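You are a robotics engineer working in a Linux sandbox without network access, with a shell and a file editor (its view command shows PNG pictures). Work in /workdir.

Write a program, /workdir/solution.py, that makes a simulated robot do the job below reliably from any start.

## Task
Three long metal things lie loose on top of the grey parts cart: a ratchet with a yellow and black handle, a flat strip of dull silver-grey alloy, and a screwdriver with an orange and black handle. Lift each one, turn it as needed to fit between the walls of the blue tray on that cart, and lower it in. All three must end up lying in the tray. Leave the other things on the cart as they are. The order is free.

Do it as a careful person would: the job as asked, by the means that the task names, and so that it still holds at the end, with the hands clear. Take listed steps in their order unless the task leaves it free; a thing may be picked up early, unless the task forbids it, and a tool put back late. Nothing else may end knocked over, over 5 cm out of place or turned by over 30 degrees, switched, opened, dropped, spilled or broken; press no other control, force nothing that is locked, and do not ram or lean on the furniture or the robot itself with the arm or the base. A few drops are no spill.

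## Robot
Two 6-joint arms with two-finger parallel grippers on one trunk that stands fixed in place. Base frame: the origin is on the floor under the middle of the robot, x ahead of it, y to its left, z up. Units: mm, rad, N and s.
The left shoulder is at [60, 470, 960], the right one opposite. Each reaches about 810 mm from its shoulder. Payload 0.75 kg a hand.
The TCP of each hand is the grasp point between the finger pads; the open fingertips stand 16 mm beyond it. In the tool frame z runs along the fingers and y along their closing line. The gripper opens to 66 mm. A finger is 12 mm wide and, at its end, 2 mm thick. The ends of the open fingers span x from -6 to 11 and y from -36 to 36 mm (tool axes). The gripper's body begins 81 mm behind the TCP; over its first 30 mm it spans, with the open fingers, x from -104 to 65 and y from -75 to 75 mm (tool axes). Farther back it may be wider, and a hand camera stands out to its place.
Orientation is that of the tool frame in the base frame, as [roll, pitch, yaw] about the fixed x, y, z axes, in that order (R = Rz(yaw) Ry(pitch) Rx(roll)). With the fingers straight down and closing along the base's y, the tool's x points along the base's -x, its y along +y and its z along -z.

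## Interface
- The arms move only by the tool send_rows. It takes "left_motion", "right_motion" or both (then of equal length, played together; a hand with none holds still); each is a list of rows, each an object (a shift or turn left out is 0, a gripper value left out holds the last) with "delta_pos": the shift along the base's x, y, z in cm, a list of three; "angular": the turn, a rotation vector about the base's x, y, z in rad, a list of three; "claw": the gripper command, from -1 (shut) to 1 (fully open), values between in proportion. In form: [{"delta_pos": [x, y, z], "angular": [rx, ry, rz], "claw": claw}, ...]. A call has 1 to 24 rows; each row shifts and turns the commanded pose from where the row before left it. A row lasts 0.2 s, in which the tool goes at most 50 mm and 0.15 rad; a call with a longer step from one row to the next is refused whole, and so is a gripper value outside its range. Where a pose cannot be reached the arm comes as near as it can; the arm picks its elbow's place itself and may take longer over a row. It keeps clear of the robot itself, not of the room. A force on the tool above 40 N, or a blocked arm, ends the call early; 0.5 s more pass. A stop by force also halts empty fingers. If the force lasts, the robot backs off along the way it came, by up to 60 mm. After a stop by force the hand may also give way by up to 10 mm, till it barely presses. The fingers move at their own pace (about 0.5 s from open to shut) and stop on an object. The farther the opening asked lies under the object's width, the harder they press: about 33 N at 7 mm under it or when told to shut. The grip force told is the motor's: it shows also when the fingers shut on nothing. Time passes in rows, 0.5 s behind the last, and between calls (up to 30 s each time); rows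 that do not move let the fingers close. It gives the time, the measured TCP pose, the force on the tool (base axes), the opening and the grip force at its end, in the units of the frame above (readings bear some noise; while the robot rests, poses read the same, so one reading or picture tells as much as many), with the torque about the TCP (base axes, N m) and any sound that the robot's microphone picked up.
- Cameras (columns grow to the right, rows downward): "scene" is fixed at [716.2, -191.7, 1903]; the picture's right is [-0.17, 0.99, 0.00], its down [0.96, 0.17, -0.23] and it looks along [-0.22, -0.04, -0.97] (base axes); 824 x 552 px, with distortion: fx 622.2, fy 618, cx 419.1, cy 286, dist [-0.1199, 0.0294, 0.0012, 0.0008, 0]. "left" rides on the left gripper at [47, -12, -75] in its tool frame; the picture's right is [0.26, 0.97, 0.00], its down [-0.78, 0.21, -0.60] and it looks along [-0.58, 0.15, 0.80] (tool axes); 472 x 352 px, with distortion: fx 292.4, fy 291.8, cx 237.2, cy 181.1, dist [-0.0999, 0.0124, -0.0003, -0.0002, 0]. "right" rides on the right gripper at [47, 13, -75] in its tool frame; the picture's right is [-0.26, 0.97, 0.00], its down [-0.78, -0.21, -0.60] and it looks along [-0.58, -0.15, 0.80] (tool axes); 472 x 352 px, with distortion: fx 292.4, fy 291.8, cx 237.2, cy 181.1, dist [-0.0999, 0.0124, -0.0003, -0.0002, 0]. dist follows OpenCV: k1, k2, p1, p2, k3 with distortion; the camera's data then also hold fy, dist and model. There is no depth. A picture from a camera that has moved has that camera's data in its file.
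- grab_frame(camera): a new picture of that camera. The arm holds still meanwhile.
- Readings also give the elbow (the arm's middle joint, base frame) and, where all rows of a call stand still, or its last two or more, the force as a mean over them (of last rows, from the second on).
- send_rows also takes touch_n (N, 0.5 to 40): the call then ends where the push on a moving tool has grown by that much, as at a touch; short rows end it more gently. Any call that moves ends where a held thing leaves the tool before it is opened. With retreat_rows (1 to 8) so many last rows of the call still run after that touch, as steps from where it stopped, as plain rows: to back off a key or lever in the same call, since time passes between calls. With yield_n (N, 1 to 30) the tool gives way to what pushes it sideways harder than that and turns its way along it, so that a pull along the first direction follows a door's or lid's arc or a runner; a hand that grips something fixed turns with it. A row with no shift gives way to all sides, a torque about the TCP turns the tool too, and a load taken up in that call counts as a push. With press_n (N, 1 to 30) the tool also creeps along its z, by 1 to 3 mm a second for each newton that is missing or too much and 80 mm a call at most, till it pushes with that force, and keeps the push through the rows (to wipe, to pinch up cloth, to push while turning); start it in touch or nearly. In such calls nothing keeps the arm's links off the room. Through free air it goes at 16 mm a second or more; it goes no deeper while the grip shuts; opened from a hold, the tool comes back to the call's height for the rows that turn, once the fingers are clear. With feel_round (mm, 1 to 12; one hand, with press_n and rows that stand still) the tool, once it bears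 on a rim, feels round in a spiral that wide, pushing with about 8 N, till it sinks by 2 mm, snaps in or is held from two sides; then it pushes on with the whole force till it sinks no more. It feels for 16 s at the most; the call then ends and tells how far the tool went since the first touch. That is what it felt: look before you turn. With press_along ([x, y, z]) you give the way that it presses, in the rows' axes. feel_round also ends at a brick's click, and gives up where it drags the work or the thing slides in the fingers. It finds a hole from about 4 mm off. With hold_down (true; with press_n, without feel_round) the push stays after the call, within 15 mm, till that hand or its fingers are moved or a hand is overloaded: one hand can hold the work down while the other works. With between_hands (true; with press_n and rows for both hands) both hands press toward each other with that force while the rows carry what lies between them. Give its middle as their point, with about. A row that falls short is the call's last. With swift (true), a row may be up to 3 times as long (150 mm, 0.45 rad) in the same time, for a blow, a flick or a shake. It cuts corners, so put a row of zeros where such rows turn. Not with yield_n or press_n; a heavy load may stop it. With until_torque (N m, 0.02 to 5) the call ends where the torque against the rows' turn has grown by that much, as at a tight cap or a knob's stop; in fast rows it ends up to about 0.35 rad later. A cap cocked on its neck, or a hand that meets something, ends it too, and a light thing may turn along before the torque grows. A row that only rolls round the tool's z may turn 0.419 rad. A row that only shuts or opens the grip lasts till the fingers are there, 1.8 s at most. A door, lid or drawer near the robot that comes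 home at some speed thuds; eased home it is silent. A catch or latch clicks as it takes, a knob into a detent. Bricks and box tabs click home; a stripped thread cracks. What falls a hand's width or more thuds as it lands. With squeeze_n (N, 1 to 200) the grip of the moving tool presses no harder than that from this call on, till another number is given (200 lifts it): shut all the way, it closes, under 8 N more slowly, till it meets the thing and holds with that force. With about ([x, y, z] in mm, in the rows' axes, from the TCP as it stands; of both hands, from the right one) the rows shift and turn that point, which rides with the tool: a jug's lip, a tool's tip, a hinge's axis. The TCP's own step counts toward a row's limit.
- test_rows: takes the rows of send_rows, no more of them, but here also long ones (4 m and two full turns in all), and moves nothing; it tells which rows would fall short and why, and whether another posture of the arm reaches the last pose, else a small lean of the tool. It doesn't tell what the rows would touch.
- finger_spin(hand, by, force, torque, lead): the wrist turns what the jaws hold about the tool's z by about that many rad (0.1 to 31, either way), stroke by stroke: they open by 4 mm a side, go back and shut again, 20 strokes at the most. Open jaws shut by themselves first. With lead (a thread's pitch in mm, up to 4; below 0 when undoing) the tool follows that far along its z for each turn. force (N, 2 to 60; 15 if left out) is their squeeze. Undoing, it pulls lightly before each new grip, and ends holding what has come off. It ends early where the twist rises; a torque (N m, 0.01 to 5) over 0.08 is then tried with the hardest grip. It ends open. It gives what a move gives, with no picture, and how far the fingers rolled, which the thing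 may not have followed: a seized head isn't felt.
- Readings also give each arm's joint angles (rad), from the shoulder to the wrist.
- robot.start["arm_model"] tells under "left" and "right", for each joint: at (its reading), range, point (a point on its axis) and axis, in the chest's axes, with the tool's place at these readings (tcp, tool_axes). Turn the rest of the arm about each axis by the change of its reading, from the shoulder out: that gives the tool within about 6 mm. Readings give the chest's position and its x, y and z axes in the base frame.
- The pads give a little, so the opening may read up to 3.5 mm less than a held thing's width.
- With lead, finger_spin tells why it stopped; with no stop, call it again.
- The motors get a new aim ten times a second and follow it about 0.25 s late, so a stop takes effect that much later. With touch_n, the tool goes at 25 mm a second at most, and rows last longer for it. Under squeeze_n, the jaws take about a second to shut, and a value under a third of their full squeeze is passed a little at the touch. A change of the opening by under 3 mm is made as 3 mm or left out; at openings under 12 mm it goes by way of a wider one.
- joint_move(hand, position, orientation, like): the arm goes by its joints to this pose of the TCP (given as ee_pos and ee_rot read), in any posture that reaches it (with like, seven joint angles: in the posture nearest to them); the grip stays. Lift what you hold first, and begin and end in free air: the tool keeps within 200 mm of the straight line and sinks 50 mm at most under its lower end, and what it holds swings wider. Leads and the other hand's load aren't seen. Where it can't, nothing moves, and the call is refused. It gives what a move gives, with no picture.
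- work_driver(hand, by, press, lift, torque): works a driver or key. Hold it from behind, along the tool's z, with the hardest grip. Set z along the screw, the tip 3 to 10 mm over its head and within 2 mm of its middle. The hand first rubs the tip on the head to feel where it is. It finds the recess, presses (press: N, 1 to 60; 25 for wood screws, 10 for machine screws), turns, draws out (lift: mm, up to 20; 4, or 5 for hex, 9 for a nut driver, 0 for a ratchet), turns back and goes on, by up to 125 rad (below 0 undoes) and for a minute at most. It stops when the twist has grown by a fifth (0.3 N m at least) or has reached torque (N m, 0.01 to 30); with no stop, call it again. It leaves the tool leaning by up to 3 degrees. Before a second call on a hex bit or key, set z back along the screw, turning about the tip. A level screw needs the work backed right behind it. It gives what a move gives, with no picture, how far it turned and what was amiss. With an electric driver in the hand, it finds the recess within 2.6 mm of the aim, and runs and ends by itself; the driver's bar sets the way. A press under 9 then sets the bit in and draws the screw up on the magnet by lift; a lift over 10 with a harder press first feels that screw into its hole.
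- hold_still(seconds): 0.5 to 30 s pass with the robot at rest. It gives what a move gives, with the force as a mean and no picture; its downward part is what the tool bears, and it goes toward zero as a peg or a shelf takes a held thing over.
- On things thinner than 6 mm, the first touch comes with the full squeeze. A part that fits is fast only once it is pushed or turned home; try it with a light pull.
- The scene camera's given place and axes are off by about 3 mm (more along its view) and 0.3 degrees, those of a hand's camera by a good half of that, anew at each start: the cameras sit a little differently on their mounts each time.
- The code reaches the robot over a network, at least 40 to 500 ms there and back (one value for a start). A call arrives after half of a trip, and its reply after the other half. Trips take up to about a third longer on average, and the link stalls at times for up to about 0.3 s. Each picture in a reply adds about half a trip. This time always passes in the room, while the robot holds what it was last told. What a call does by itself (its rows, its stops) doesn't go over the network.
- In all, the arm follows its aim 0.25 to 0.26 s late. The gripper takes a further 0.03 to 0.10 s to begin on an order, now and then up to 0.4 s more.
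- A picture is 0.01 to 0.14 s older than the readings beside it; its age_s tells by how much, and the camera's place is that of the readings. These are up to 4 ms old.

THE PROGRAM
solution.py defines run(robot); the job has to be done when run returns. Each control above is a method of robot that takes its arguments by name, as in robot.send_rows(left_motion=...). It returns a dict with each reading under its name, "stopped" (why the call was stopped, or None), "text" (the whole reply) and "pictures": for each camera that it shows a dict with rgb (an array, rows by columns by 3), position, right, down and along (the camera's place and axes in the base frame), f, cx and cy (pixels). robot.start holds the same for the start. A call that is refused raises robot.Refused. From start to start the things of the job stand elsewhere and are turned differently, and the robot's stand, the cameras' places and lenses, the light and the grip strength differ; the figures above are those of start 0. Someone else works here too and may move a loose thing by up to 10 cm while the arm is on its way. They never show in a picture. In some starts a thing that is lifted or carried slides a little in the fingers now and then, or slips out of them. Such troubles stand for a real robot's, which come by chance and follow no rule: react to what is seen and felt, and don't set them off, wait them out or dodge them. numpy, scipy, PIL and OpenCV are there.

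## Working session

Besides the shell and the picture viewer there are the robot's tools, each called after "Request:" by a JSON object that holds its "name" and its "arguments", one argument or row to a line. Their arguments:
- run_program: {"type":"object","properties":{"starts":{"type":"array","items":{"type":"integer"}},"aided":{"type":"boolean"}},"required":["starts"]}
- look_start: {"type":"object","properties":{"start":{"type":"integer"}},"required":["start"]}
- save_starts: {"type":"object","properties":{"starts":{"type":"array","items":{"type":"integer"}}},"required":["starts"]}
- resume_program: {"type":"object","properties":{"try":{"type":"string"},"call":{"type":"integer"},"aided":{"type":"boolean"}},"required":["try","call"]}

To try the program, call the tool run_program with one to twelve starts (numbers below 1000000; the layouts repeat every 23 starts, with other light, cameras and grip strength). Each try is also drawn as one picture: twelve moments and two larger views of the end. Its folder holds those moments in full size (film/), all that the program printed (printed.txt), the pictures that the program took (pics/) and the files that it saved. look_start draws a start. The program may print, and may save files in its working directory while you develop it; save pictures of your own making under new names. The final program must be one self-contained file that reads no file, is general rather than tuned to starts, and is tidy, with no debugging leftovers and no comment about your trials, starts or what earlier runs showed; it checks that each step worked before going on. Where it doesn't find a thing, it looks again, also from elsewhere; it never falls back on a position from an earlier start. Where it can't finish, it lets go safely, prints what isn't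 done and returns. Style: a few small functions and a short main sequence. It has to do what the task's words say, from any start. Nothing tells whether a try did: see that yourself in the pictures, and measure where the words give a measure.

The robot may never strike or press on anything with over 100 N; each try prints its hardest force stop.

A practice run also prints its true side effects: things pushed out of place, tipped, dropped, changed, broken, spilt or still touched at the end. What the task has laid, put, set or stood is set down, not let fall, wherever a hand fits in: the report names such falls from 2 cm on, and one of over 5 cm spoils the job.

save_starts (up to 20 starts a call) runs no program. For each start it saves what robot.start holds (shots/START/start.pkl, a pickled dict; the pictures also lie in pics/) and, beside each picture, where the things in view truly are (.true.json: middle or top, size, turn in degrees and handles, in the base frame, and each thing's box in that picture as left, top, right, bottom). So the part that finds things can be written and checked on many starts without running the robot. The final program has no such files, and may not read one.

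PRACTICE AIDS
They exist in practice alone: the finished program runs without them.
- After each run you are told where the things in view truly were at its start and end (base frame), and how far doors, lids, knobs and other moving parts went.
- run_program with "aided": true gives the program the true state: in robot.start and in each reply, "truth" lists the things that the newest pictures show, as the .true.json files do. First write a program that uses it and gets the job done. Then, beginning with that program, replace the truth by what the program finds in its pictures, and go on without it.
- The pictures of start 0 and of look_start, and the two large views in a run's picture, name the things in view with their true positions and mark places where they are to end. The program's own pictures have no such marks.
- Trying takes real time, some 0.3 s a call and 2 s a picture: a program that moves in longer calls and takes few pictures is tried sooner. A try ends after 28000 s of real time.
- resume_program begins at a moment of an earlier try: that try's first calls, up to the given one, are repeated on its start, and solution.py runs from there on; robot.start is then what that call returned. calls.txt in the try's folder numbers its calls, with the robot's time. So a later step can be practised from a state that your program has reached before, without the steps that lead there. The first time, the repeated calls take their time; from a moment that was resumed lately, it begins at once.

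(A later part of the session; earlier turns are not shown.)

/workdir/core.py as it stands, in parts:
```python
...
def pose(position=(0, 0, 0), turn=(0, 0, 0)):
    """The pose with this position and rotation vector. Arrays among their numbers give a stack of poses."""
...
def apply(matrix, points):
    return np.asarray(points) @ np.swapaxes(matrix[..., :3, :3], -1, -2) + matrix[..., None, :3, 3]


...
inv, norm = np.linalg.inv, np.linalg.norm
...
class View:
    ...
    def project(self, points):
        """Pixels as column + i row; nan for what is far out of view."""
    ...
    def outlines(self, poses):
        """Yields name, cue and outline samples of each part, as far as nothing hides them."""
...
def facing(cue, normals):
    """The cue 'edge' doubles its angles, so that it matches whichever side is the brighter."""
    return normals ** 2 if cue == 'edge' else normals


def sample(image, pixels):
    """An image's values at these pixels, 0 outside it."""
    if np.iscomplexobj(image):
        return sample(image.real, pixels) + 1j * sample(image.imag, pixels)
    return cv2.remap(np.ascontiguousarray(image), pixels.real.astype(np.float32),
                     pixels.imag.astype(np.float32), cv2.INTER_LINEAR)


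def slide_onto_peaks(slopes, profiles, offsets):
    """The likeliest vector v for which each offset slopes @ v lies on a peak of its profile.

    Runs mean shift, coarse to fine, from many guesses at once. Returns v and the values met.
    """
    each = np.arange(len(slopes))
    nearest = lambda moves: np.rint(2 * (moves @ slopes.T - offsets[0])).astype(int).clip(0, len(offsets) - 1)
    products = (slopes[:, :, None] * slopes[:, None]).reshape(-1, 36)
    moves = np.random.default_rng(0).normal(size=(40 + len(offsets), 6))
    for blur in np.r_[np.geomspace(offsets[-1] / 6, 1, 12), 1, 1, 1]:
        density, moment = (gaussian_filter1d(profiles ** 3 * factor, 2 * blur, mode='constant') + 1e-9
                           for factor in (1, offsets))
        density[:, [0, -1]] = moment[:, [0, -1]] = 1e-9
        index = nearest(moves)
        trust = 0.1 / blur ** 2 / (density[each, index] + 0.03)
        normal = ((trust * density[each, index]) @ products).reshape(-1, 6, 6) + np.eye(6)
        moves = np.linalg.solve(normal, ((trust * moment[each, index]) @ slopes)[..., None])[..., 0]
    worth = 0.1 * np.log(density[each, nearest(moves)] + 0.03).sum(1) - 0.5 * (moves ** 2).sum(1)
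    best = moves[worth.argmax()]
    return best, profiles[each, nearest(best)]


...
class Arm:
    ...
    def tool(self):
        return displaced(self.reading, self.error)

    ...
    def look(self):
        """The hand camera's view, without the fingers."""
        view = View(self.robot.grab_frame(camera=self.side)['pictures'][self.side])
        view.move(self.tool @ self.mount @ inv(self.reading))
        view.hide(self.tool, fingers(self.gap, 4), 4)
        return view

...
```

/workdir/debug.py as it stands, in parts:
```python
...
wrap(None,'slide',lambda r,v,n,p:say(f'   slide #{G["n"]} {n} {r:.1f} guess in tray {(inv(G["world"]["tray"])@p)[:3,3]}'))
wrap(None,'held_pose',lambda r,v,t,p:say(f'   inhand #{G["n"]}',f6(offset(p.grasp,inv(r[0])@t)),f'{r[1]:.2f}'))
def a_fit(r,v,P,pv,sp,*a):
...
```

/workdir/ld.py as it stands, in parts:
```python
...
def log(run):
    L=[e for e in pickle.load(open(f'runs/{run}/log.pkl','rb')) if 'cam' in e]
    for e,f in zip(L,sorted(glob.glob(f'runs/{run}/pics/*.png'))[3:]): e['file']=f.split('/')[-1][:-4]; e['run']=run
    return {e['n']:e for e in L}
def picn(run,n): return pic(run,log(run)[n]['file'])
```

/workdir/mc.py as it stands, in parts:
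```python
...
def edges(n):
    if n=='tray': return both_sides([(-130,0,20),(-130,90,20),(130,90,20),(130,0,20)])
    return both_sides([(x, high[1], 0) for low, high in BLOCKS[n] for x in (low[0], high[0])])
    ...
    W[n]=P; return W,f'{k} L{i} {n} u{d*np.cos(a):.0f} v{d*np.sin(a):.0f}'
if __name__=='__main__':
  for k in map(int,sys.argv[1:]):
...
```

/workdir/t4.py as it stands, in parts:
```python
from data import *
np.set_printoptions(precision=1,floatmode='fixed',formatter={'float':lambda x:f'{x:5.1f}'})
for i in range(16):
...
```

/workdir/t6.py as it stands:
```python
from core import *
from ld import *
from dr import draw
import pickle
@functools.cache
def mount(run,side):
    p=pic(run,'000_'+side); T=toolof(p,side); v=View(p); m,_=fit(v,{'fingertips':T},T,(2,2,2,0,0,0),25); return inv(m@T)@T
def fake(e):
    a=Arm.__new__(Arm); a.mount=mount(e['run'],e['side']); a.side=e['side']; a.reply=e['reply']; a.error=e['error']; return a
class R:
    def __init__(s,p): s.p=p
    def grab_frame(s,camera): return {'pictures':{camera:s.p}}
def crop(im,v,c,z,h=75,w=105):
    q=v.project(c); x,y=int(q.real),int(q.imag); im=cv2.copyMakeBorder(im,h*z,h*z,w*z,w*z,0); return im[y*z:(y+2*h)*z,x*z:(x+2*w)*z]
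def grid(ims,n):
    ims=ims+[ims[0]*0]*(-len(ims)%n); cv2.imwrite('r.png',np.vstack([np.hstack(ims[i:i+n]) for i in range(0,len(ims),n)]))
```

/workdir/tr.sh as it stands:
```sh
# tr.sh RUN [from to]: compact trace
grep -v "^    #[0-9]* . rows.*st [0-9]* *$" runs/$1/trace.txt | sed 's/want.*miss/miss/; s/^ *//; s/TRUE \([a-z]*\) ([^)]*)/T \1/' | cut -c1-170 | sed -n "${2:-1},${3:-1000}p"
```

```bash
cd /workdir && sh tr.sh 012_start13 | awk '/PLAN #21/,/PLAN #29/; /PLAN #72/,/PLAN #98/; /PLAN #155/,/PLAN #170/' | grep -v "find.*\(cart\|tray\)"
```

```text
PLAN #21 screw  23.6 r0 s -40 p  17 at  -3   2 | st 531 tw  -62 r  -1 c  1 | st 566 tw   23 r -28 c  6
miss [4.6 -3.0 -13.8 | -1.4 0.5 0.6]
miss [-2.3 -0.5 -0.0 | -0.5 -0.2 -0.2]
T screwdriver uvz [  10.5 -164.7   15. ] yaw -1.0 tilt 0 z 0.0..31.0
locate #25 err [7.1 0.3 1.3 | -0.2 -1.2 -1.4] {'cart': (0.81, 135), 'tray': (0.84, 62), 'screw': (0.0, 35)}
thing fit [0.8 7.8 0.0 | 0.0 0.0 0.9] [(0.02, 34)] at [-168.5  -39.4   15. ]
pinch False 25
miss [3.8 4.7 2.2 | 0.2 -0.3 0.0]
miss [-0.8 -0.5 11.1 | 1.4 -0.5 -0.5]
find #29 strip 0.67 [530.4 272.4 795. ] 175.5
find #29 ratchet 0.78 [641.4 137.2 800. ] -93.8
find #29 screwdriver 0.76 [475.7 -66.6 803. ] -4.8
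PLAN #29 screw  31.0 r1 s -40 p  25 at  -2   1 | st 474 tw  101 r  12 c  1 | st 566 tw -141 r -19 c 17
PLAN #72 ratch  22.1 l0 s  31 p  14 at  -0  49 | st 571 tw  -64 r  30 c  3 | st 554 tw  130 r   8 c  8
miss [-0.9 -0.8 -16.6 | 1.5 2.6 -0.5]
miss [0.4 -0.6 -1.5 | -0.1 -0.1 -0.3]
locate #77 err [7.1 -0.4 7.2 | -7.0 2.1 3.8] {'cart': (0.5, 73), 'tray': (0.78, 62), 'ratch': (0.14, 14)}
thing fit [0.5 0.5 -0.0 | 0.0 0.0 -0.0] [(0.14, 14)] at [  46.3 -160.9   12. ]
pinch False 77
miss [2.0 0.1 1.1 | -0.1 0.1 -0.1]
miss [0.0 -0.7 16.5 | -1.2 -2.6 0.5]
find #82 strip 0.66 [530.4 272.4 795. ] 175.5
find #82 ratchet 0.78 [641.5 137.2 800. ] -93.8
find #82 screwdriver 0.60 [477.1  97.9 803. ] 82.8
PLAN #82 ratch  24.4 l1 s  29 p  16 at  -1  49 | st 571 tw  112 r  29 c  4 | st 554 tw  -45 r   5 c  7
miss [-1.4 2.5 -18.9 | 2.1 1.2 -0.0]
miss [0.7 -0.1 -1.3 | 0.2 0.3 -0.0]
locate #87 err [4.8 6.3 -0.7 | -4.3 -1.4 5.8] {'cart': (0.14, 13), 'tray': (0.79, 130), 'strip': (0.73, 74), 'ratch': (0.58, 85)}
thing fit [-0.3 -0.1 0.0 | 0.0 0.0 -0.1] [(0.6, 85)] at [  47.  -160.3   12. ]
miss [-1.3 -0.3 1.0 | -0.2 -0.5 0.3]
locate #89 err [6.7 7.6 0.8 | -5.0 -0.0 5.2] {'tray': (0.79, 110), 'strip': (0.73, 39), 'ratch': (0.51, 86)}
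thing fit [0.2 -0.6 0.0 | 0.0 0.0 -0.2] [(0.54, 86)] at [  46.5 -159.8   12. ]
miss [-0.4 -0.0 -0.9 | 0.0 0.1 -0.1]
locate #91 err [8.2 10.7 2.7 | -6.1 0.9 4.5] {'tray': (0.69, 102), 'ratch': (0.49, 98)}
thing fit [0.1 -3.5 0.0 | 0.0 0.0 -2.0] [(0.5, 98)] at [  46.6 -156.9   12. ]
miss [0.2 0.0 -0.8 | 0.2 -0.0 0.0]
miss [-0.9 0.7 -0.2 | -0.1 0.2 -0.0]
pinch False 94
miss [2.5 -1.9 -1.0 | 0.2 0.0 -0.0]
miss [1.4 -1.4 18.8 | -2.0 -1.0 -0.5]
T ratchet uvz [163.4  43.5  16. ] yaw -90.0 tilt 0 z 0.0..33.0
find #98 strip 0.66 [531.2 272.4 795. ] 175.5
find #98 ratchet 0.78 [647.4 136.3 800. ] -93.7
find #98 screwdriver 0.60 [477.9  98.3 803. ] 82.9
PLAN #98 ratch  36.1 l1 s -43 p  12 PULL -54   9 | st 564 tw  108 r  24 c  5 | st 555 tw  100 r  24 c  4
PLAN #155 strip   7.8 l1 s  17 p  -6 at   2 -48 | st 478 tw   22 r  -0 c  3 | st 545 tw  -57 r -10 c  7
miss [-2.1 1.1 -13.2 | 0.5 1.2 -0.5]
miss [-1.1 -0.5 -0.8 | 0.3 0.2 -0.1]
locate #159 err [0.1 -10.2 0.9 | -2.2 0.1 6.5] {'cart': (0.81, 135), 'tray': (0.8, 61), 'strip': (0.74, 166)}
thing fit [-0.1 -0.3 0.0 | 0.0 0.0 0.1] [(0.74, 168)] at [174.1 -40.3   7. ]
miss [-1.2 1.0 1.1 | -0.2 -0.1 0.3]
miss [0.1 0.1 -0.7 | -0.0 0.1 -0.4]
locate #162 err [2.2 -6.5 2.3 | -2.2 0.5 7.4] {'cart': (0.79, 111), 'tray': (0.7, 60), 'strip': (0.72, 177)}
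thing fit [-0.2 -0.8 0.0 | 0.0 0.0 -0.1] [(0.73, 177)] at [174.5 -40.3   7. ]
miss [0.0 -0.4 -0.4 | -0.0 -0.1 0.2]
locate #164 err [3.6 -3.6 1.9 | -1.3 0.5 7.9] {'cart': (0.74, 105), 'tray': (0.58, 62), 'strip': (0.69, 199)}
thing fit [-0.0 -0.5 0.0 | 0.0 0.0 0.0] [(0.69, 199)] at [174.2 -40.1   7. ]
miss [-0.3 0.2 1.1 | -0.1 0.1 0.1]
miss [1.0 0.0 7.4 | -0.4 -0.5 -0.0]
pinch False 166
miss [3.7 2.8 -3.5 | 0.6 0.5 0.0]
miss [0.9 -0.3 10.0 | -0.5 -1.1 0.3]
T strip uvz [ 42.3 169.4   7. ] yaw 0.0 tilt 0 z 0.0..14.0
find #170 strip 0.66 [377.   97.2 795. ] 86.0
find #170 ratchet 0.77 [430.4  90.1 800. ] 83.3
find #170 screwdriver 0.63 [477.8  97.7 803. ] 83.0
PLAN #170 strip 681.6 l1 s  74 p -12 PULL  26 -53 | st 556 tw  -63 r  46 c -16 | st 595 tw  -61 r  46 c -5
```

```bash
cd /workdir && sh tr.sh 012_start19 | awk '/PLAN #3 /,/PLAN #20/; /PLAN #89/,/PLAN #123/' | grep -v "find.*\(cart\|tray\)"
```

```text
PLAN #3 strip   9.9 l1 s  43 p -11 at   0  46 | st 552 tw  -29 r  -1 c  3 | st 517 tw   95 r  -8 c  7
miss [-0.2 2.1 -15.6 | 0.5 2.1 0.1]
miss [0.2 -0.3 -1.6 | 0.1 0.1 -0.4]
locate #7 err [-2.3 -3.0 -1.4 | 4.1 -4.0 -1.1] {'cart': (0.82, 150), 'tray': (0.84, 67), 'strip': (0.76, 164)}
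thing fit [-0.0 0.4 0.0 | 0.0 0.0 0.6] [(0.83, 164)] at [174.3 -42.1   7. ]
miss [-0.7 -0.4 1.6 | -0.5 -0.2 0.3]
locate #9 err [-2.5 -2.7 -3.2 | 4.7 -4.4 -1.0] {'cart': (0.87, 138), 'tray': (0.76, 66), 'strip': (0.71, 181)}
thing fit [-0.3 0.3 0.0 | 0.0 0.0 0.5] [(0.82, 182)] at [174.4 -42.4   7. ]
miss [0.3 0.4 -0.2 | 0.1 -0.2 -0.1]
locate #11 err [-2.7 -2.7 -2.5 | 5.0 -4.3 -1.0] {'cart': (0.91, 110), 'tray': (0.67, 68), 'strip': (0.7, 202)}
thing fit [-0.0 0.6 0.0 | 0.0 0.0 0.7] [(0.81, 201)] at [174.2 -42.1   7. ]
miss [-1.2 -0.8 -0.5 | -0.0 0.2 -0.0]
miss [-0.5 0.2 -0.1 | 0.0 -0.1 -0.3]
slide #15 strip -1.2 guess in tray [174.7 -42.1   7. ]
pinch True 15
#16 l rows 13 z 75.2 slack [0. 0. 0. 0.] F [-10.8   3.2  -1.5] gap 0.0 st 571  stopped in row 10 (left hand): the held thing left the tool; the commanded pose is now the 
miss [1.2 0.0 -24.9 | 0.3 0.5 0.1]
put False 16
miss [4.5 -1.2 -3.5 | -1.1 -2.7 0.3]
miss [-1.3 -0.4 16.1 | 0.5 -1.2 -0.6]
T strip uvz [ 36.6 174.3   7. ] yaw -1.0 tilt 0 z 0.0..14.0
find #20 strip 0.75 [617.4 191.4 795. ] 128.7
find #20 ratchet 0.70 [564.6 -15.2 800. ] -141.4
find #20 screwdriver 0.78 [350.4 -35.  803. ] -50.0
PLAN #20 strip  16.1 l0 s  40 p -15 at  -1  45 | st 542 tw  148 r  -1 c  3 | st 520 tw  -83 r  -8 c  8
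PLAN #89 ratch   6.8 r1 s  32 p -31 at  -4  -4 | st 544 tw   10 r -13 c 37 | st 555 tw  -12 r -14 c  7
miss [1.4 -1.5 -17.5 | -1.3 2.3 0.6]
miss [1.1 -0.2 -2.2 | 0.2 -0.1 0.2]
locate #93 err [0.8 -1.3 12.8 | -0.4 0.5 -2.6] {'cart': (0.4, 34), 'tray': (0.55, 71), 'strip': (0.09, 17), 'ratch': (0.43, 49), 'screw': (0.08, 59)}
thing fit [1.1 -0.7 0.0 | 0.0 0.0 -0.3] [(0.56, 48)] at [   2.6 -161.8   12. ]
miss [-2.2 -0.5 1.5 | -0.1 0.1 -0.4]
miss [0.2 -1.1 -0.4 | 0.0 0.2 -0.1]
locate #96 err [3.4 -3.0 11.4 | -0.2 1.0 -3.3] {'cart': (0.39, 38), 'tray': (0.79, 48), 'ratch': (0.39, 44), 'screw': (0.01, 52)}
thing fit [0.3 -0.2 0.0 | 0.0 0.0 0.4] [(0.42, 44)] at [   3.4 -162.4   12. ]
miss [-0.6 0.1 -0.1 | 0.1 -0.3 0.2]
locate #98 err [4.2 -3.9 10.4 | 0.9 2.1 -4.4] {'cart': (0.41, 40), 'tray': (0.77, 36), 'ratch': (0.36, 67), 'screw': (0.02, 45)}
thing fit [-0.6 0.0 0.0 | 0.0 0.0 2.6] [(0.44, 65)] at [   4.3 -162.6   12. ]
miss [-0.9 -0.4 -1.4 | 0.1 0.1 0.2]
miss [2.8 0.0 8.3 | 0.1 -0.3 -0.4]
pinch False 100
miss [1.9 -2.0 -8.8 | -0.5 0.6 -0.2]
miss [1.1 1.6 15.5 | 1.0 -1.6 -0.3]
find #104 strip 0.89 [419.  126.5 795. ] 39.3
find #104 ratchet 0.70 [564.7 -15.1 800. ] -141.5
find #104 screwdriver 0.57 [491.2  68.5 803. ] -138.8
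PLAN #104 ratch   7.1 r1 s  33 p -30 at  -3  -3 | st 546 tw   13 r -17 c 40 | st 558 tw  -12 r -16 c  7
miss [-1.1 -1.0 -13.4 | -0.9 1.1 0.2]
miss [-0.1 1.0 -0.6 | 0.4 0.2 0.4]
locate #108 err [3.2 -4.8 9.3 | 3.1 2.6 -5.3] {'cart': (0.64, 53), 'tray': (0.87, 88), 'strip': (0.71, 27), 'ratch': (0.55, 48), 'screw': (0.24, 54)}
thing fit [-0.0 1.1 0.0 | 0.0 0.0 1.0] [(0.62, 50)] at [   3.7 -163.6   12. ]
miss [-0.4 -1.5 -0.5 | -0.2 0.2 -0.2]
miss [-0.4 -0.4 -0.5 | -0.1 -0.1 0.2]
locate #111 err [4.1 -6.3 7.9 | 3.4 2.5 -5.4] {'cart': (0.91, 39), 'tray': (0.8, 34), 'strip': (0.22, 8), 'ratch': (0.44, 47), 'screw': (0.33, 50)}
thing fit [-0.3 2.6 0.0 | 0.0 0.0 1.4] [(0.5, 47)] at [   4.  -165.1   12. ]
miss [-1.1 -1.0 -1.3 | -0.1 0.2 -0.1]
miss [0.4 0.9 0.4 | 0.0 -0.4 0.2]
locate #114 err [2.7 -4.6 7.1 | 3.5 2.3 -6.0] {'cart': (0.86, 41), 'tray': (0.77, 40), 'ratch': (0.46, 66), 'screw': (0.16, 51)}
thing fit [-0.1 0.9 0.0 | 0.0 0.0 1.1] [(0.51, 66)] at [   3.9 -163.4   12. ]
miss [0.5 -0.3 0.6 | -0.1 0.2 -0.0]
miss [2.5 -0.9 4.2 | 0.5 -0.3 -0.4]
slide #118 ratchet -0.0 guess in tray [   3.8 -162.5   12. ]
pinch True 118
#119 r rows 17 z 71.1 slack [0. 0. 0. 0.] F [-6.5 -4.8 -1. ] gap 0.0 st 561  stopped in row 12 (right hand): the held thing left the tool; the commanded pose is now the m
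miss [-2.1 0.6 -32.8 | -0.7 0.9 0.7]
put False 119
miss [2.3 0.8 -4.5 | -0.3 0.6 0.0]
miss [0.7 1.2 19.9 | 0.2 -2.0 0.7]
T ratchet uvz [154.7   0.8  16. ] yaw -87.0 tilt 0 z 0.0..33.0
find #123 strip 0.88 [419.  126.5 795. ] 39.3
find #123 ratchet 0.72 [559.8 -12.3 800. ] -137.1
find #123 screwdriver 0.57 [491.2  68.5 803. ] -138.8
PLAN #123 ratch  34.2 r0 s  33 p -35 at  -6  -3 | st 534 tw -150 r -22 c 23 | st 552 tw  151 r  -4 c  6
```

```bash
cd /workdir && cat ld.py dr.py && python vw.py 012_start13 87 91 159 164
```

```text
import json, cv2, numpy as np, glob
def pic(run,i):
    f=glob.glob(f'runs/{run}/pics/{i:03d}_*.png')[0] if isinstance(i,int) else f'runs/{run}/pics/{i}.png'
    p=json.load(open(f[:-3]+'json')); p['rgb']=cv2.imread(f)[...,::-1].copy(); return p
def up(p,z=2,g=.7): return cv2.resize((255*(p['rgb'][...,::-1]/255.)**g).astype(np.uint8),None,fx=z,fy=z,interpolation=cv2.INTER_CUBIC)
CAM={'left':([47,-12,-75],[[.26,.97,0],[-.78,.21,-.6],[-.58,.15,.8]]),'right':([47,13,-75],[[-.26,.97,0],[-.78,-.21,-.6],[-.58,-.15,.8]])}
def toolof(p,side):
    c,A=CAM[side]; u,_,vt=np.linalg.svd(np.array(A).T); C=np.eye(4); C[:3,:3]=u@vt; C[:3,3]=c
    P=np.eye(4); P[:3,:3]=np.array([p['right'],p['down'],p['along']]).T; P[:3,3]=p['position']; return P@np.linalg.inv(C)
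import pickle, functools
@functools.cache
def log(run):
    L=[e for e in pickle.load(open(f'runs/{run}/log.pkl','rb')) if 'cam' in e]
    for e,f in zip(L,sorted(glob.glob(f'runs/{run}/pics/*.png'))[3:]): e['file']=f.split('/')[-1][:-4]; e['run']=run
    return {e['n']:e for e in L}
def picn(run,n): return pic(run,log(run)[n]['file'])
import numpy as np, cv2
def draw(S,v,poses,zoom=1,img=None,col=(0,255,0),crop=None,sp=4):
    im=img if img is not None else (255*(v.picture['rgb'][...,::-1]/255.)**.75).astype(np.uint8)
    if img is None or im.shape[0]==v.visible.shape[0]: im=cv2.resize(im,None,fx=zoom,fy=zoom,interpolation=cv2.INTER_CUBIC)
    for _,_,_,px,_ in v.outlines(poses):
        for q in px[::max(1,sp//3)]: cv2.circle(im,(int(((q.real+.5)*zoom-.5)*8),int(((q.imag+.5)*zoom-.5)*8)),7,col,-1,cv2.LINE_AA,3)
    return im
```

View /workdir/r.png

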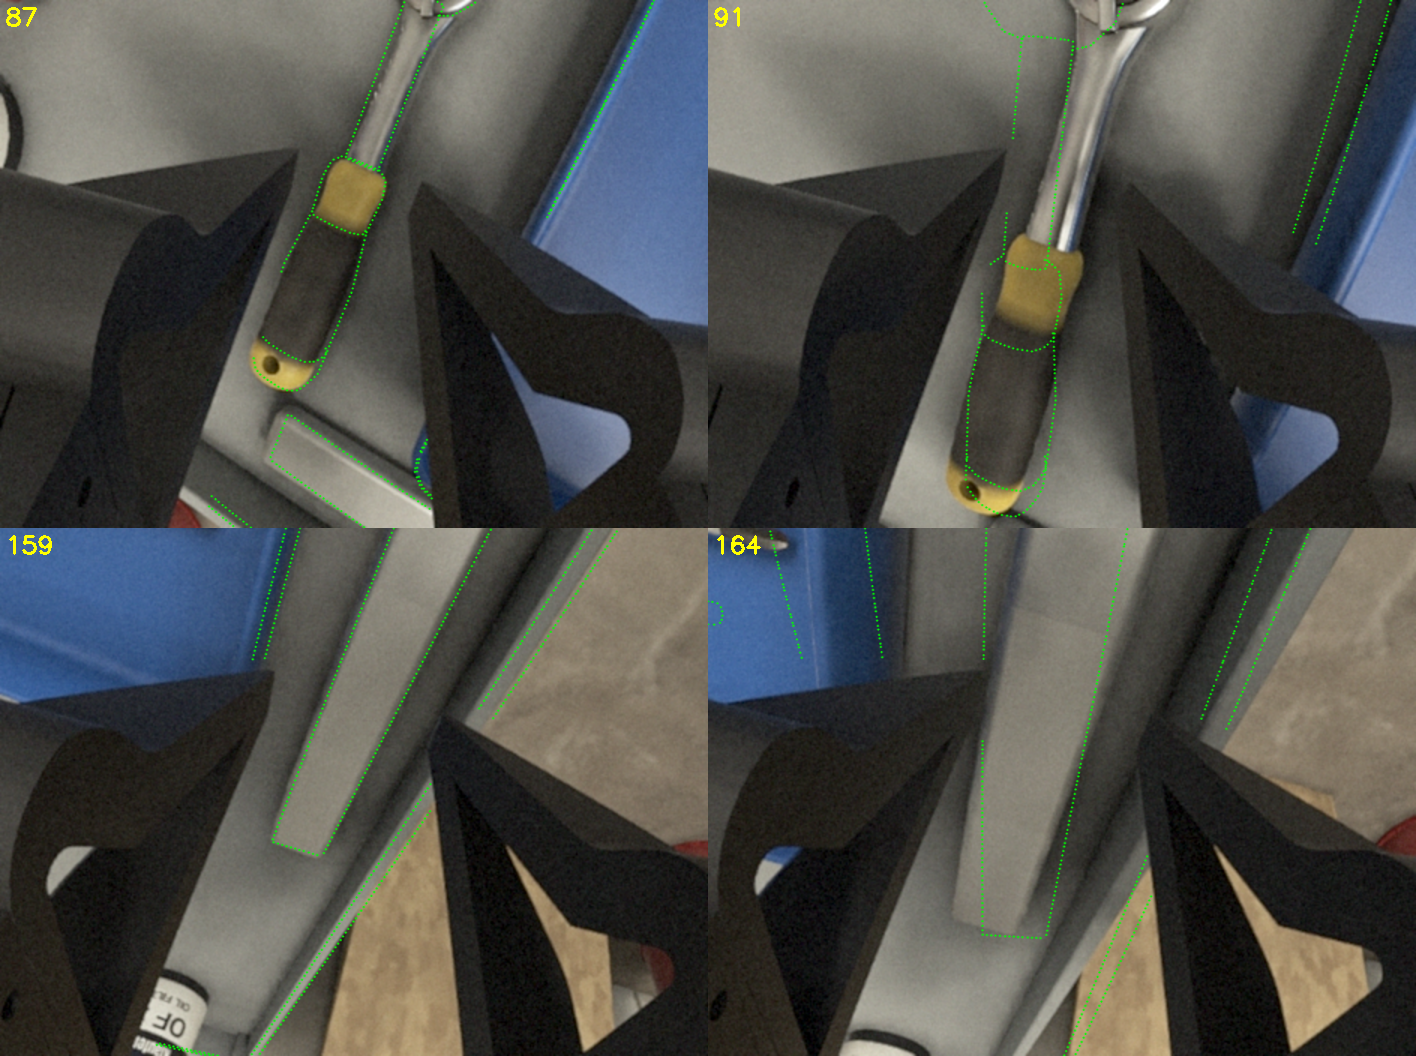

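```bash
cd /workdir && cat > jf.py <<'E'
"""joint fit experiments on logged pick sequences"""
from t6 import *
import sys,os
np.set_printoptions(precision=1,suppress=True,linewidth=200)
def f6(o): return '['+' '.join(f'{x:5.1f}' for x in o[:3])+' |'+' '.join(f'{x:5.1f}' for x in np.degrees(o[3:6]))+']'
def pname(e): return e['plan'][1] if isinstance(e['plan'][0],float) else e['plan'][0][0]
def seqs(run,stages=('pick','pinch')):
    out=[];cur=[]
    for n,e in log(run).items():
        if e['stage'] in stages:
            if e['cam']!='scene': cur.append(e)
        elif cur: out.append(cur); cur=[]
    return out
def peaks(slopes, profiles, offsets, w=0.1):
    each = np.arange(len(slopes)); n=slopes.shape[1]
    nearest = lambda moves: np.rint(2 * (moves @ slopes.T - offsets[0])).astype(int).clip(0, len(offsets) - 1)
    products = (slopes[:, :, None] * slopes[:, None]).reshape(-1, n*n)
    moves = np.random.default_rng(0).normal(size=(40 + len(offsets), n))
    for blur in np.r_[np.geomspace(offsets[-1] / 6, 1, 12), 1, 1, 1]:
        density, moment = (gaussian_filter1d(profiles ** 3 * factor, 2 * blur, mode='constant') + 1e-9 for factor in (1, offsets))
        density[:, [0, -1]] = moment[:, [0, -1]] = 1e-9
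        index = nearest(moves)
        trust = w / blur ** 2 / (density[each, index] + 0.03)
        normal = ((trust * density[each, index]) @ products).reshape(-1, n, n) + np.eye(n)
        moves = np.linalg.solve(normal, ((trust * moment[each, index]) @ slopes)[..., None])[..., 0]
    worth = w * np.log(density[each, nearest(moves)] + 0.03).sum(1) - 0.5 * (moves ** 2).sum(1)
    best = moves[worth.argmax()]
    return best, profiles[each, nearest(best)], inv(normal[worth.argmax()])
def joint(es,err,mapsd=1.0,reaches=(40,10,6)):
    W=dict(es[0]['world']); names=list(W); sp=np.r_[8,8,6,.06,.06,.06,np.tile([1.5*mapsd,1.5*mapsd,.007*mapsd],len(names))]
    for reach in reaches:
        S=[];P=[]; offsets=np.arange(-reach,reach+.1,.5)
        for e in es:
            a=fake(e); a.robot=R(picn(e['run'],e['n'])); a.error=err; v=a.look(); pv=pose(a.tool[:3,3])
            for name,cue,spots,pixels,normals in v.outlines(W):
                ed=sample(v.edges[cue]*v.visible,pixels[:,None]+normals[:,None]*offsets); P+=list((ed/facing(cue,normals[:,None])).real)
                s=np.zeros((len(spots),len(sp))); k=6+3*names.index(name)
                for j in list(range(6))+[k,k+1,k+2]:
                    d=np.zeros(len(sp)); d[j]=.01*sp[j]
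                    M=pv@pose(-d[:3],-d[3:6])@inv(pv)@W[name]@pose((d[k],d[k+1],0),(0,0,d[k+2]))@inv(W[name])
                    s[:,j]=np.nan_to_num((v.project(apply(M,spots))-pixels)/normals).real/.01
                S+=list(s)
        b,m,C=peaks(np.array(S),np.maximum(P,0),offsets); d=b*sp; err=err+d[:6]
    return err,m.mean(),np.sqrt(np.diag(C))[:6]*sp[:6],{n:d[6+3*i:8+3*i] for i,n in enumerate(names)}
if __name__=='__main__':
  for run in sys.argv[1:]:
    for es in seqs(run):
        if len(es)<3: continue
        print(run,es[0]['n'],es[0]['side'],pname(es[0]))
        for e in es:
            r=joint([e],es[-1]['error'],1); print('    one ',f6(r[0]),f'{r[1]:.2f}',f6(r[2]))
        r=joint(es,es[-1]['error'],1); print('    all ',f6(r[0]),f'{r[1]:.2f}',f6(r[2]),*[f'{k[:3]}{v}' for k,v in r[3].items() if abs(v).max()>.2])
E
export OMP_NUM_THREADS=1; python jf.py 012_start13 012_start19 2>&1 | grep -v Warn
```

```text
012_start13 8 left ratchet
    one  [ 10.6   9.8  16.4 | -7.5   1.6   7.1] 0.74 [  1.2   1.8   1.1 |  0.7   0.5   0.3]
    one  [ 10.5   7.3  12.5 | -6.5   2.2   7.0] 0.72 [  1.0   1.4   0.8 |  0.5   0.4   0.3]
    one  [  9.1   5.2  10.9 | -2.7  -0.9   7.1] 0.63 [  1.0   1.5   0.8 |  0.8   0.5   0.4]
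    one  [  6.4   0.7   1.9 |  0.0  -1.2  -1.3] 0.49 [  2.4   1.3   2.6 |  0.7   0.3   0.3]
    one  [  3.8   0.0   3.1 | -1.3   0.7   0.0] 0.67 [  1.9   1.4   1.0 |  0.6   1.0   0.4]
    one  [  3.8  -0.0   1.6 | -1.4   1.3   0.6] 0.65 [  1.3   1.1   0.6 |  0.5   0.8   0.3]
    one  [  2.8  -1.1   0.8 | -0.8   0.8   0.6] 0.64 [  1.1   1.0   0.3 |  0.5   0.6   0.3]
    all  [  8.6  -4.8   7.9 | -0.7  -0.9   2.6] 0.31 [  0.7   0.7   0.3 |  0.2   0.1   0.1] car[-0.6  0.8] tra[ 2.1 -0.1] str[0.1 0.8] rat[ 0.9 -1.1] scr[0.5 0.4]
012_start13 77 left ratchet
    one  [ 10.1  14.2  11.7 | -8.0   3.2   6.4] 0.48 [  1.3   2.0   2.6 |  0.4   0.3   0.5]
    one  [  4.6  10.2   6.9 | -8.0   0.3   6.5] 0.62 [  1.1   1.4   1.1 |  0.5   0.4   0.3]
    one  [  9.0   8.2  11.5 | -8.5   3.9   5.9] 0.58 [  1.0   1.5   1.0 |  0.6   0.4   0.3]
    one  [  9.4   8.8  11.3 | -8.9   4.1   6.0] 0.52 [  1.1   1.5   0.9 |  0.5   0.4   0.3]
    one  [  6.7   5.8  11.2 | -7.9   2.4   6.4] 0.73 [  1.2   2.1   1.1 |  0.9   0.4   0.3]
    one  [  6.4   7.1   9.9 | -9.0   3.3   6.3] 0.71 [  1.0   1.5   0.8 |  0.7   0.4   0.3]
    one  [  5.8   8.4   3.5 | -7.3   1.9   5.6] 0.67 [  1.0   1.2   0.6 |  0.5   0.5   0.4]
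    one  [  8.7  13.5  10.0 | -8.3   2.8   6.1] 0.52 [  1.3   1.8   2.4 |  0.3   0.3   0.5]
    one  [  6.2  12.8   8.7 | -7.7   2.5   7.4] 0.45 [  1.2   1.6   1.3 |  0.2   0.2   0.5]
    one  [  5.9  15.0   8.9 | -7.6   3.5   4.5] 0.42 [  1.7   1.6   1.1 |  0.2   0.2   0.6]
    all  [  5.6   5.5   8.0 | -7.2   1.3   4.6] 0.38 [  0.9   0.8   0.2 |  0.1   0.1   0.1] car[ 1.4 -1.3] tra[0.3 0.9] str[-2.5  0.1] rat[ 1.4 -0.2]
012_start19 7 left strip
    one  [ -1.9  -5.7  -3.9 |  5.8  -5.9  -1.3] 0.74 [  2.3   2.5   1.5 |  0.3   0.5   0.3]
    one  [ -4.2  -0.6  -4.3 |  5.7  -6.0  -1.3] 0.73 [  2.8   3.3   1.1 |  0.3   0.5   0.3]
    one  [ -3.8  -1.3  -3.9 |  6.9  -7.2  -1.3] 0.73 [  3.3   3.7   0.8 |  0.4   0.6   0.3]
    all  [  1.4  -3.2  -2.8 |  4.2  -3.7  -1.2] 0.71 [  1.8   2.1   0.4 |  0.1   0.1   0.2] car[0.1 0.3] tra[ 0.4 -0. ]
012_start19 25 left strip
    one  [  0.5  -7.5  10.1 |  4.4  -3.8  -0.9] 0.70 [  2.2   2.3   1.8 |  1.0   0.8   0.3]
    one  [  5.6  -8.8   5.9 |  4.5  -1.9  -1.6] 0.65 [  1.7   1.7   1.1 |  0.8   0.6   0.4]
    one  [  4.3  -7.8   5.1 |  3.9  -2.2  -1.5] 0.66 [  1.5   1.5   0.8 |  0.7   0.5   0.3]
    all  [ -1.2  -4.8   2.3 |  3.8  -3.0  -1.2] 0.61 [  1.2   1.1   0.5 |  0.4   0.3   0.3] car[ 0.7 -2. ] tra[-2.1  0.7] str[-1.4 -0.2]
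012_start19 60 left screwdriver
    one  [ -1.1  -0.8  -2.2 | -0.6  -4.3  -0.3] 0.66 [  1.2   1.3   1.1 |  0.6   0.5   0.2]
    one  [ -0.9  -1.7  -2.1 | -0.1  -4.1  -0.5] 0.63 [  1.0   1.1   0.6 |  0.5   0.4   0.2]
    one  [ -1.1  -2.6  -1.7 |  0.9  -3.4  -0.5] 0.57 [  0.9   1.0   0.4 |  0.5   0.4   0.2]
    all  [ -1.2  -2.2  -1.5 |  0.5  -4.2  -0.4] 0.61 [  0.8   0.9   0.3 |  0.2   0.1   0.2] car[-0.  -0.7] tra[ 0.5 -2.1] str[-0.4  0.3] rat[ 0.4 -1. ] scr[-0.8 -0.4]
012_start19 93 right ratchet
    one  [  0.9  -1.7   7.3 |  3.5   2.0  -6.0] 0.44 [  1.4   1.7   1.4 |  0.2   0.2   0.4]
    one  [  0.8  -2.4   5.6 |  3.7   2.0  -7.5] 0.39 [  1.4   1.6   1.2 |  0.4   0.2   0.4]
    one  [  0.7  -3.5   6.6 |  3.2   2.1  -7.4] 0.37 [  1.5   1.4   0.8 |  0.4   0.2   0.4]
    one  [  1.9  -0.5   5.6 |  3.6   2.0  -5.8] 0.46 [  1.5   1.8   1.6 |  0.3   0.3   0.4]
    one  [  1.5  -1.5   5.9 |  3.6   2.0  -6.8] 0.39 [  1.3   1.6   0.9 |  0.3   0.2   0.4]
    one  [  1.1  -2.4   6.9 |  3.4   2.1  -6.9] 0.38 [  1.3   1.5   0.7 |  0.4   0.2   0.4]
    all  [  3.3  -5.4   7.5 |  3.5   2.6  -5.7] 0.35 [  1.0   1.0   0.4 |  0.1   0.1   0.2] car[-0.1  2.1] tra[1.6 0.2] str[ 0.3 -0.1] rat[0.5 2.2] scr[-0.8 -2.2]
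012_start19 128 right ratchet
    one  [  6.5 -10.0  10.7 |  2.7   2.3  -6.1] 0.52 [  1.7   1.3   1.3 |  0.2   0.3   0.4]
    one  [  9.4  -6.0  10.6 |  2.2   2.0  -5.8] 0.52 [  1.6   1.3   1.0 |  0.3   0.4   0.5]
    one  [  8.9  -5.6   9.0 |  2.4   2.0  -6.2] 0.43 [  1.4   1.3   0.7 |  0.3   0.4   0.4]
    all  [  8.8  -7.4   7.0 |  3.1   2.7  -5.7] 0.45 [  1.2   1.0   0.5 |  0.1   0.2   0.3] car[1.1 0. ] tra[ 0.6 -0.4] str[0.4 1.6] rat[1.3 1.9] scr[-0.2  0.3]
```

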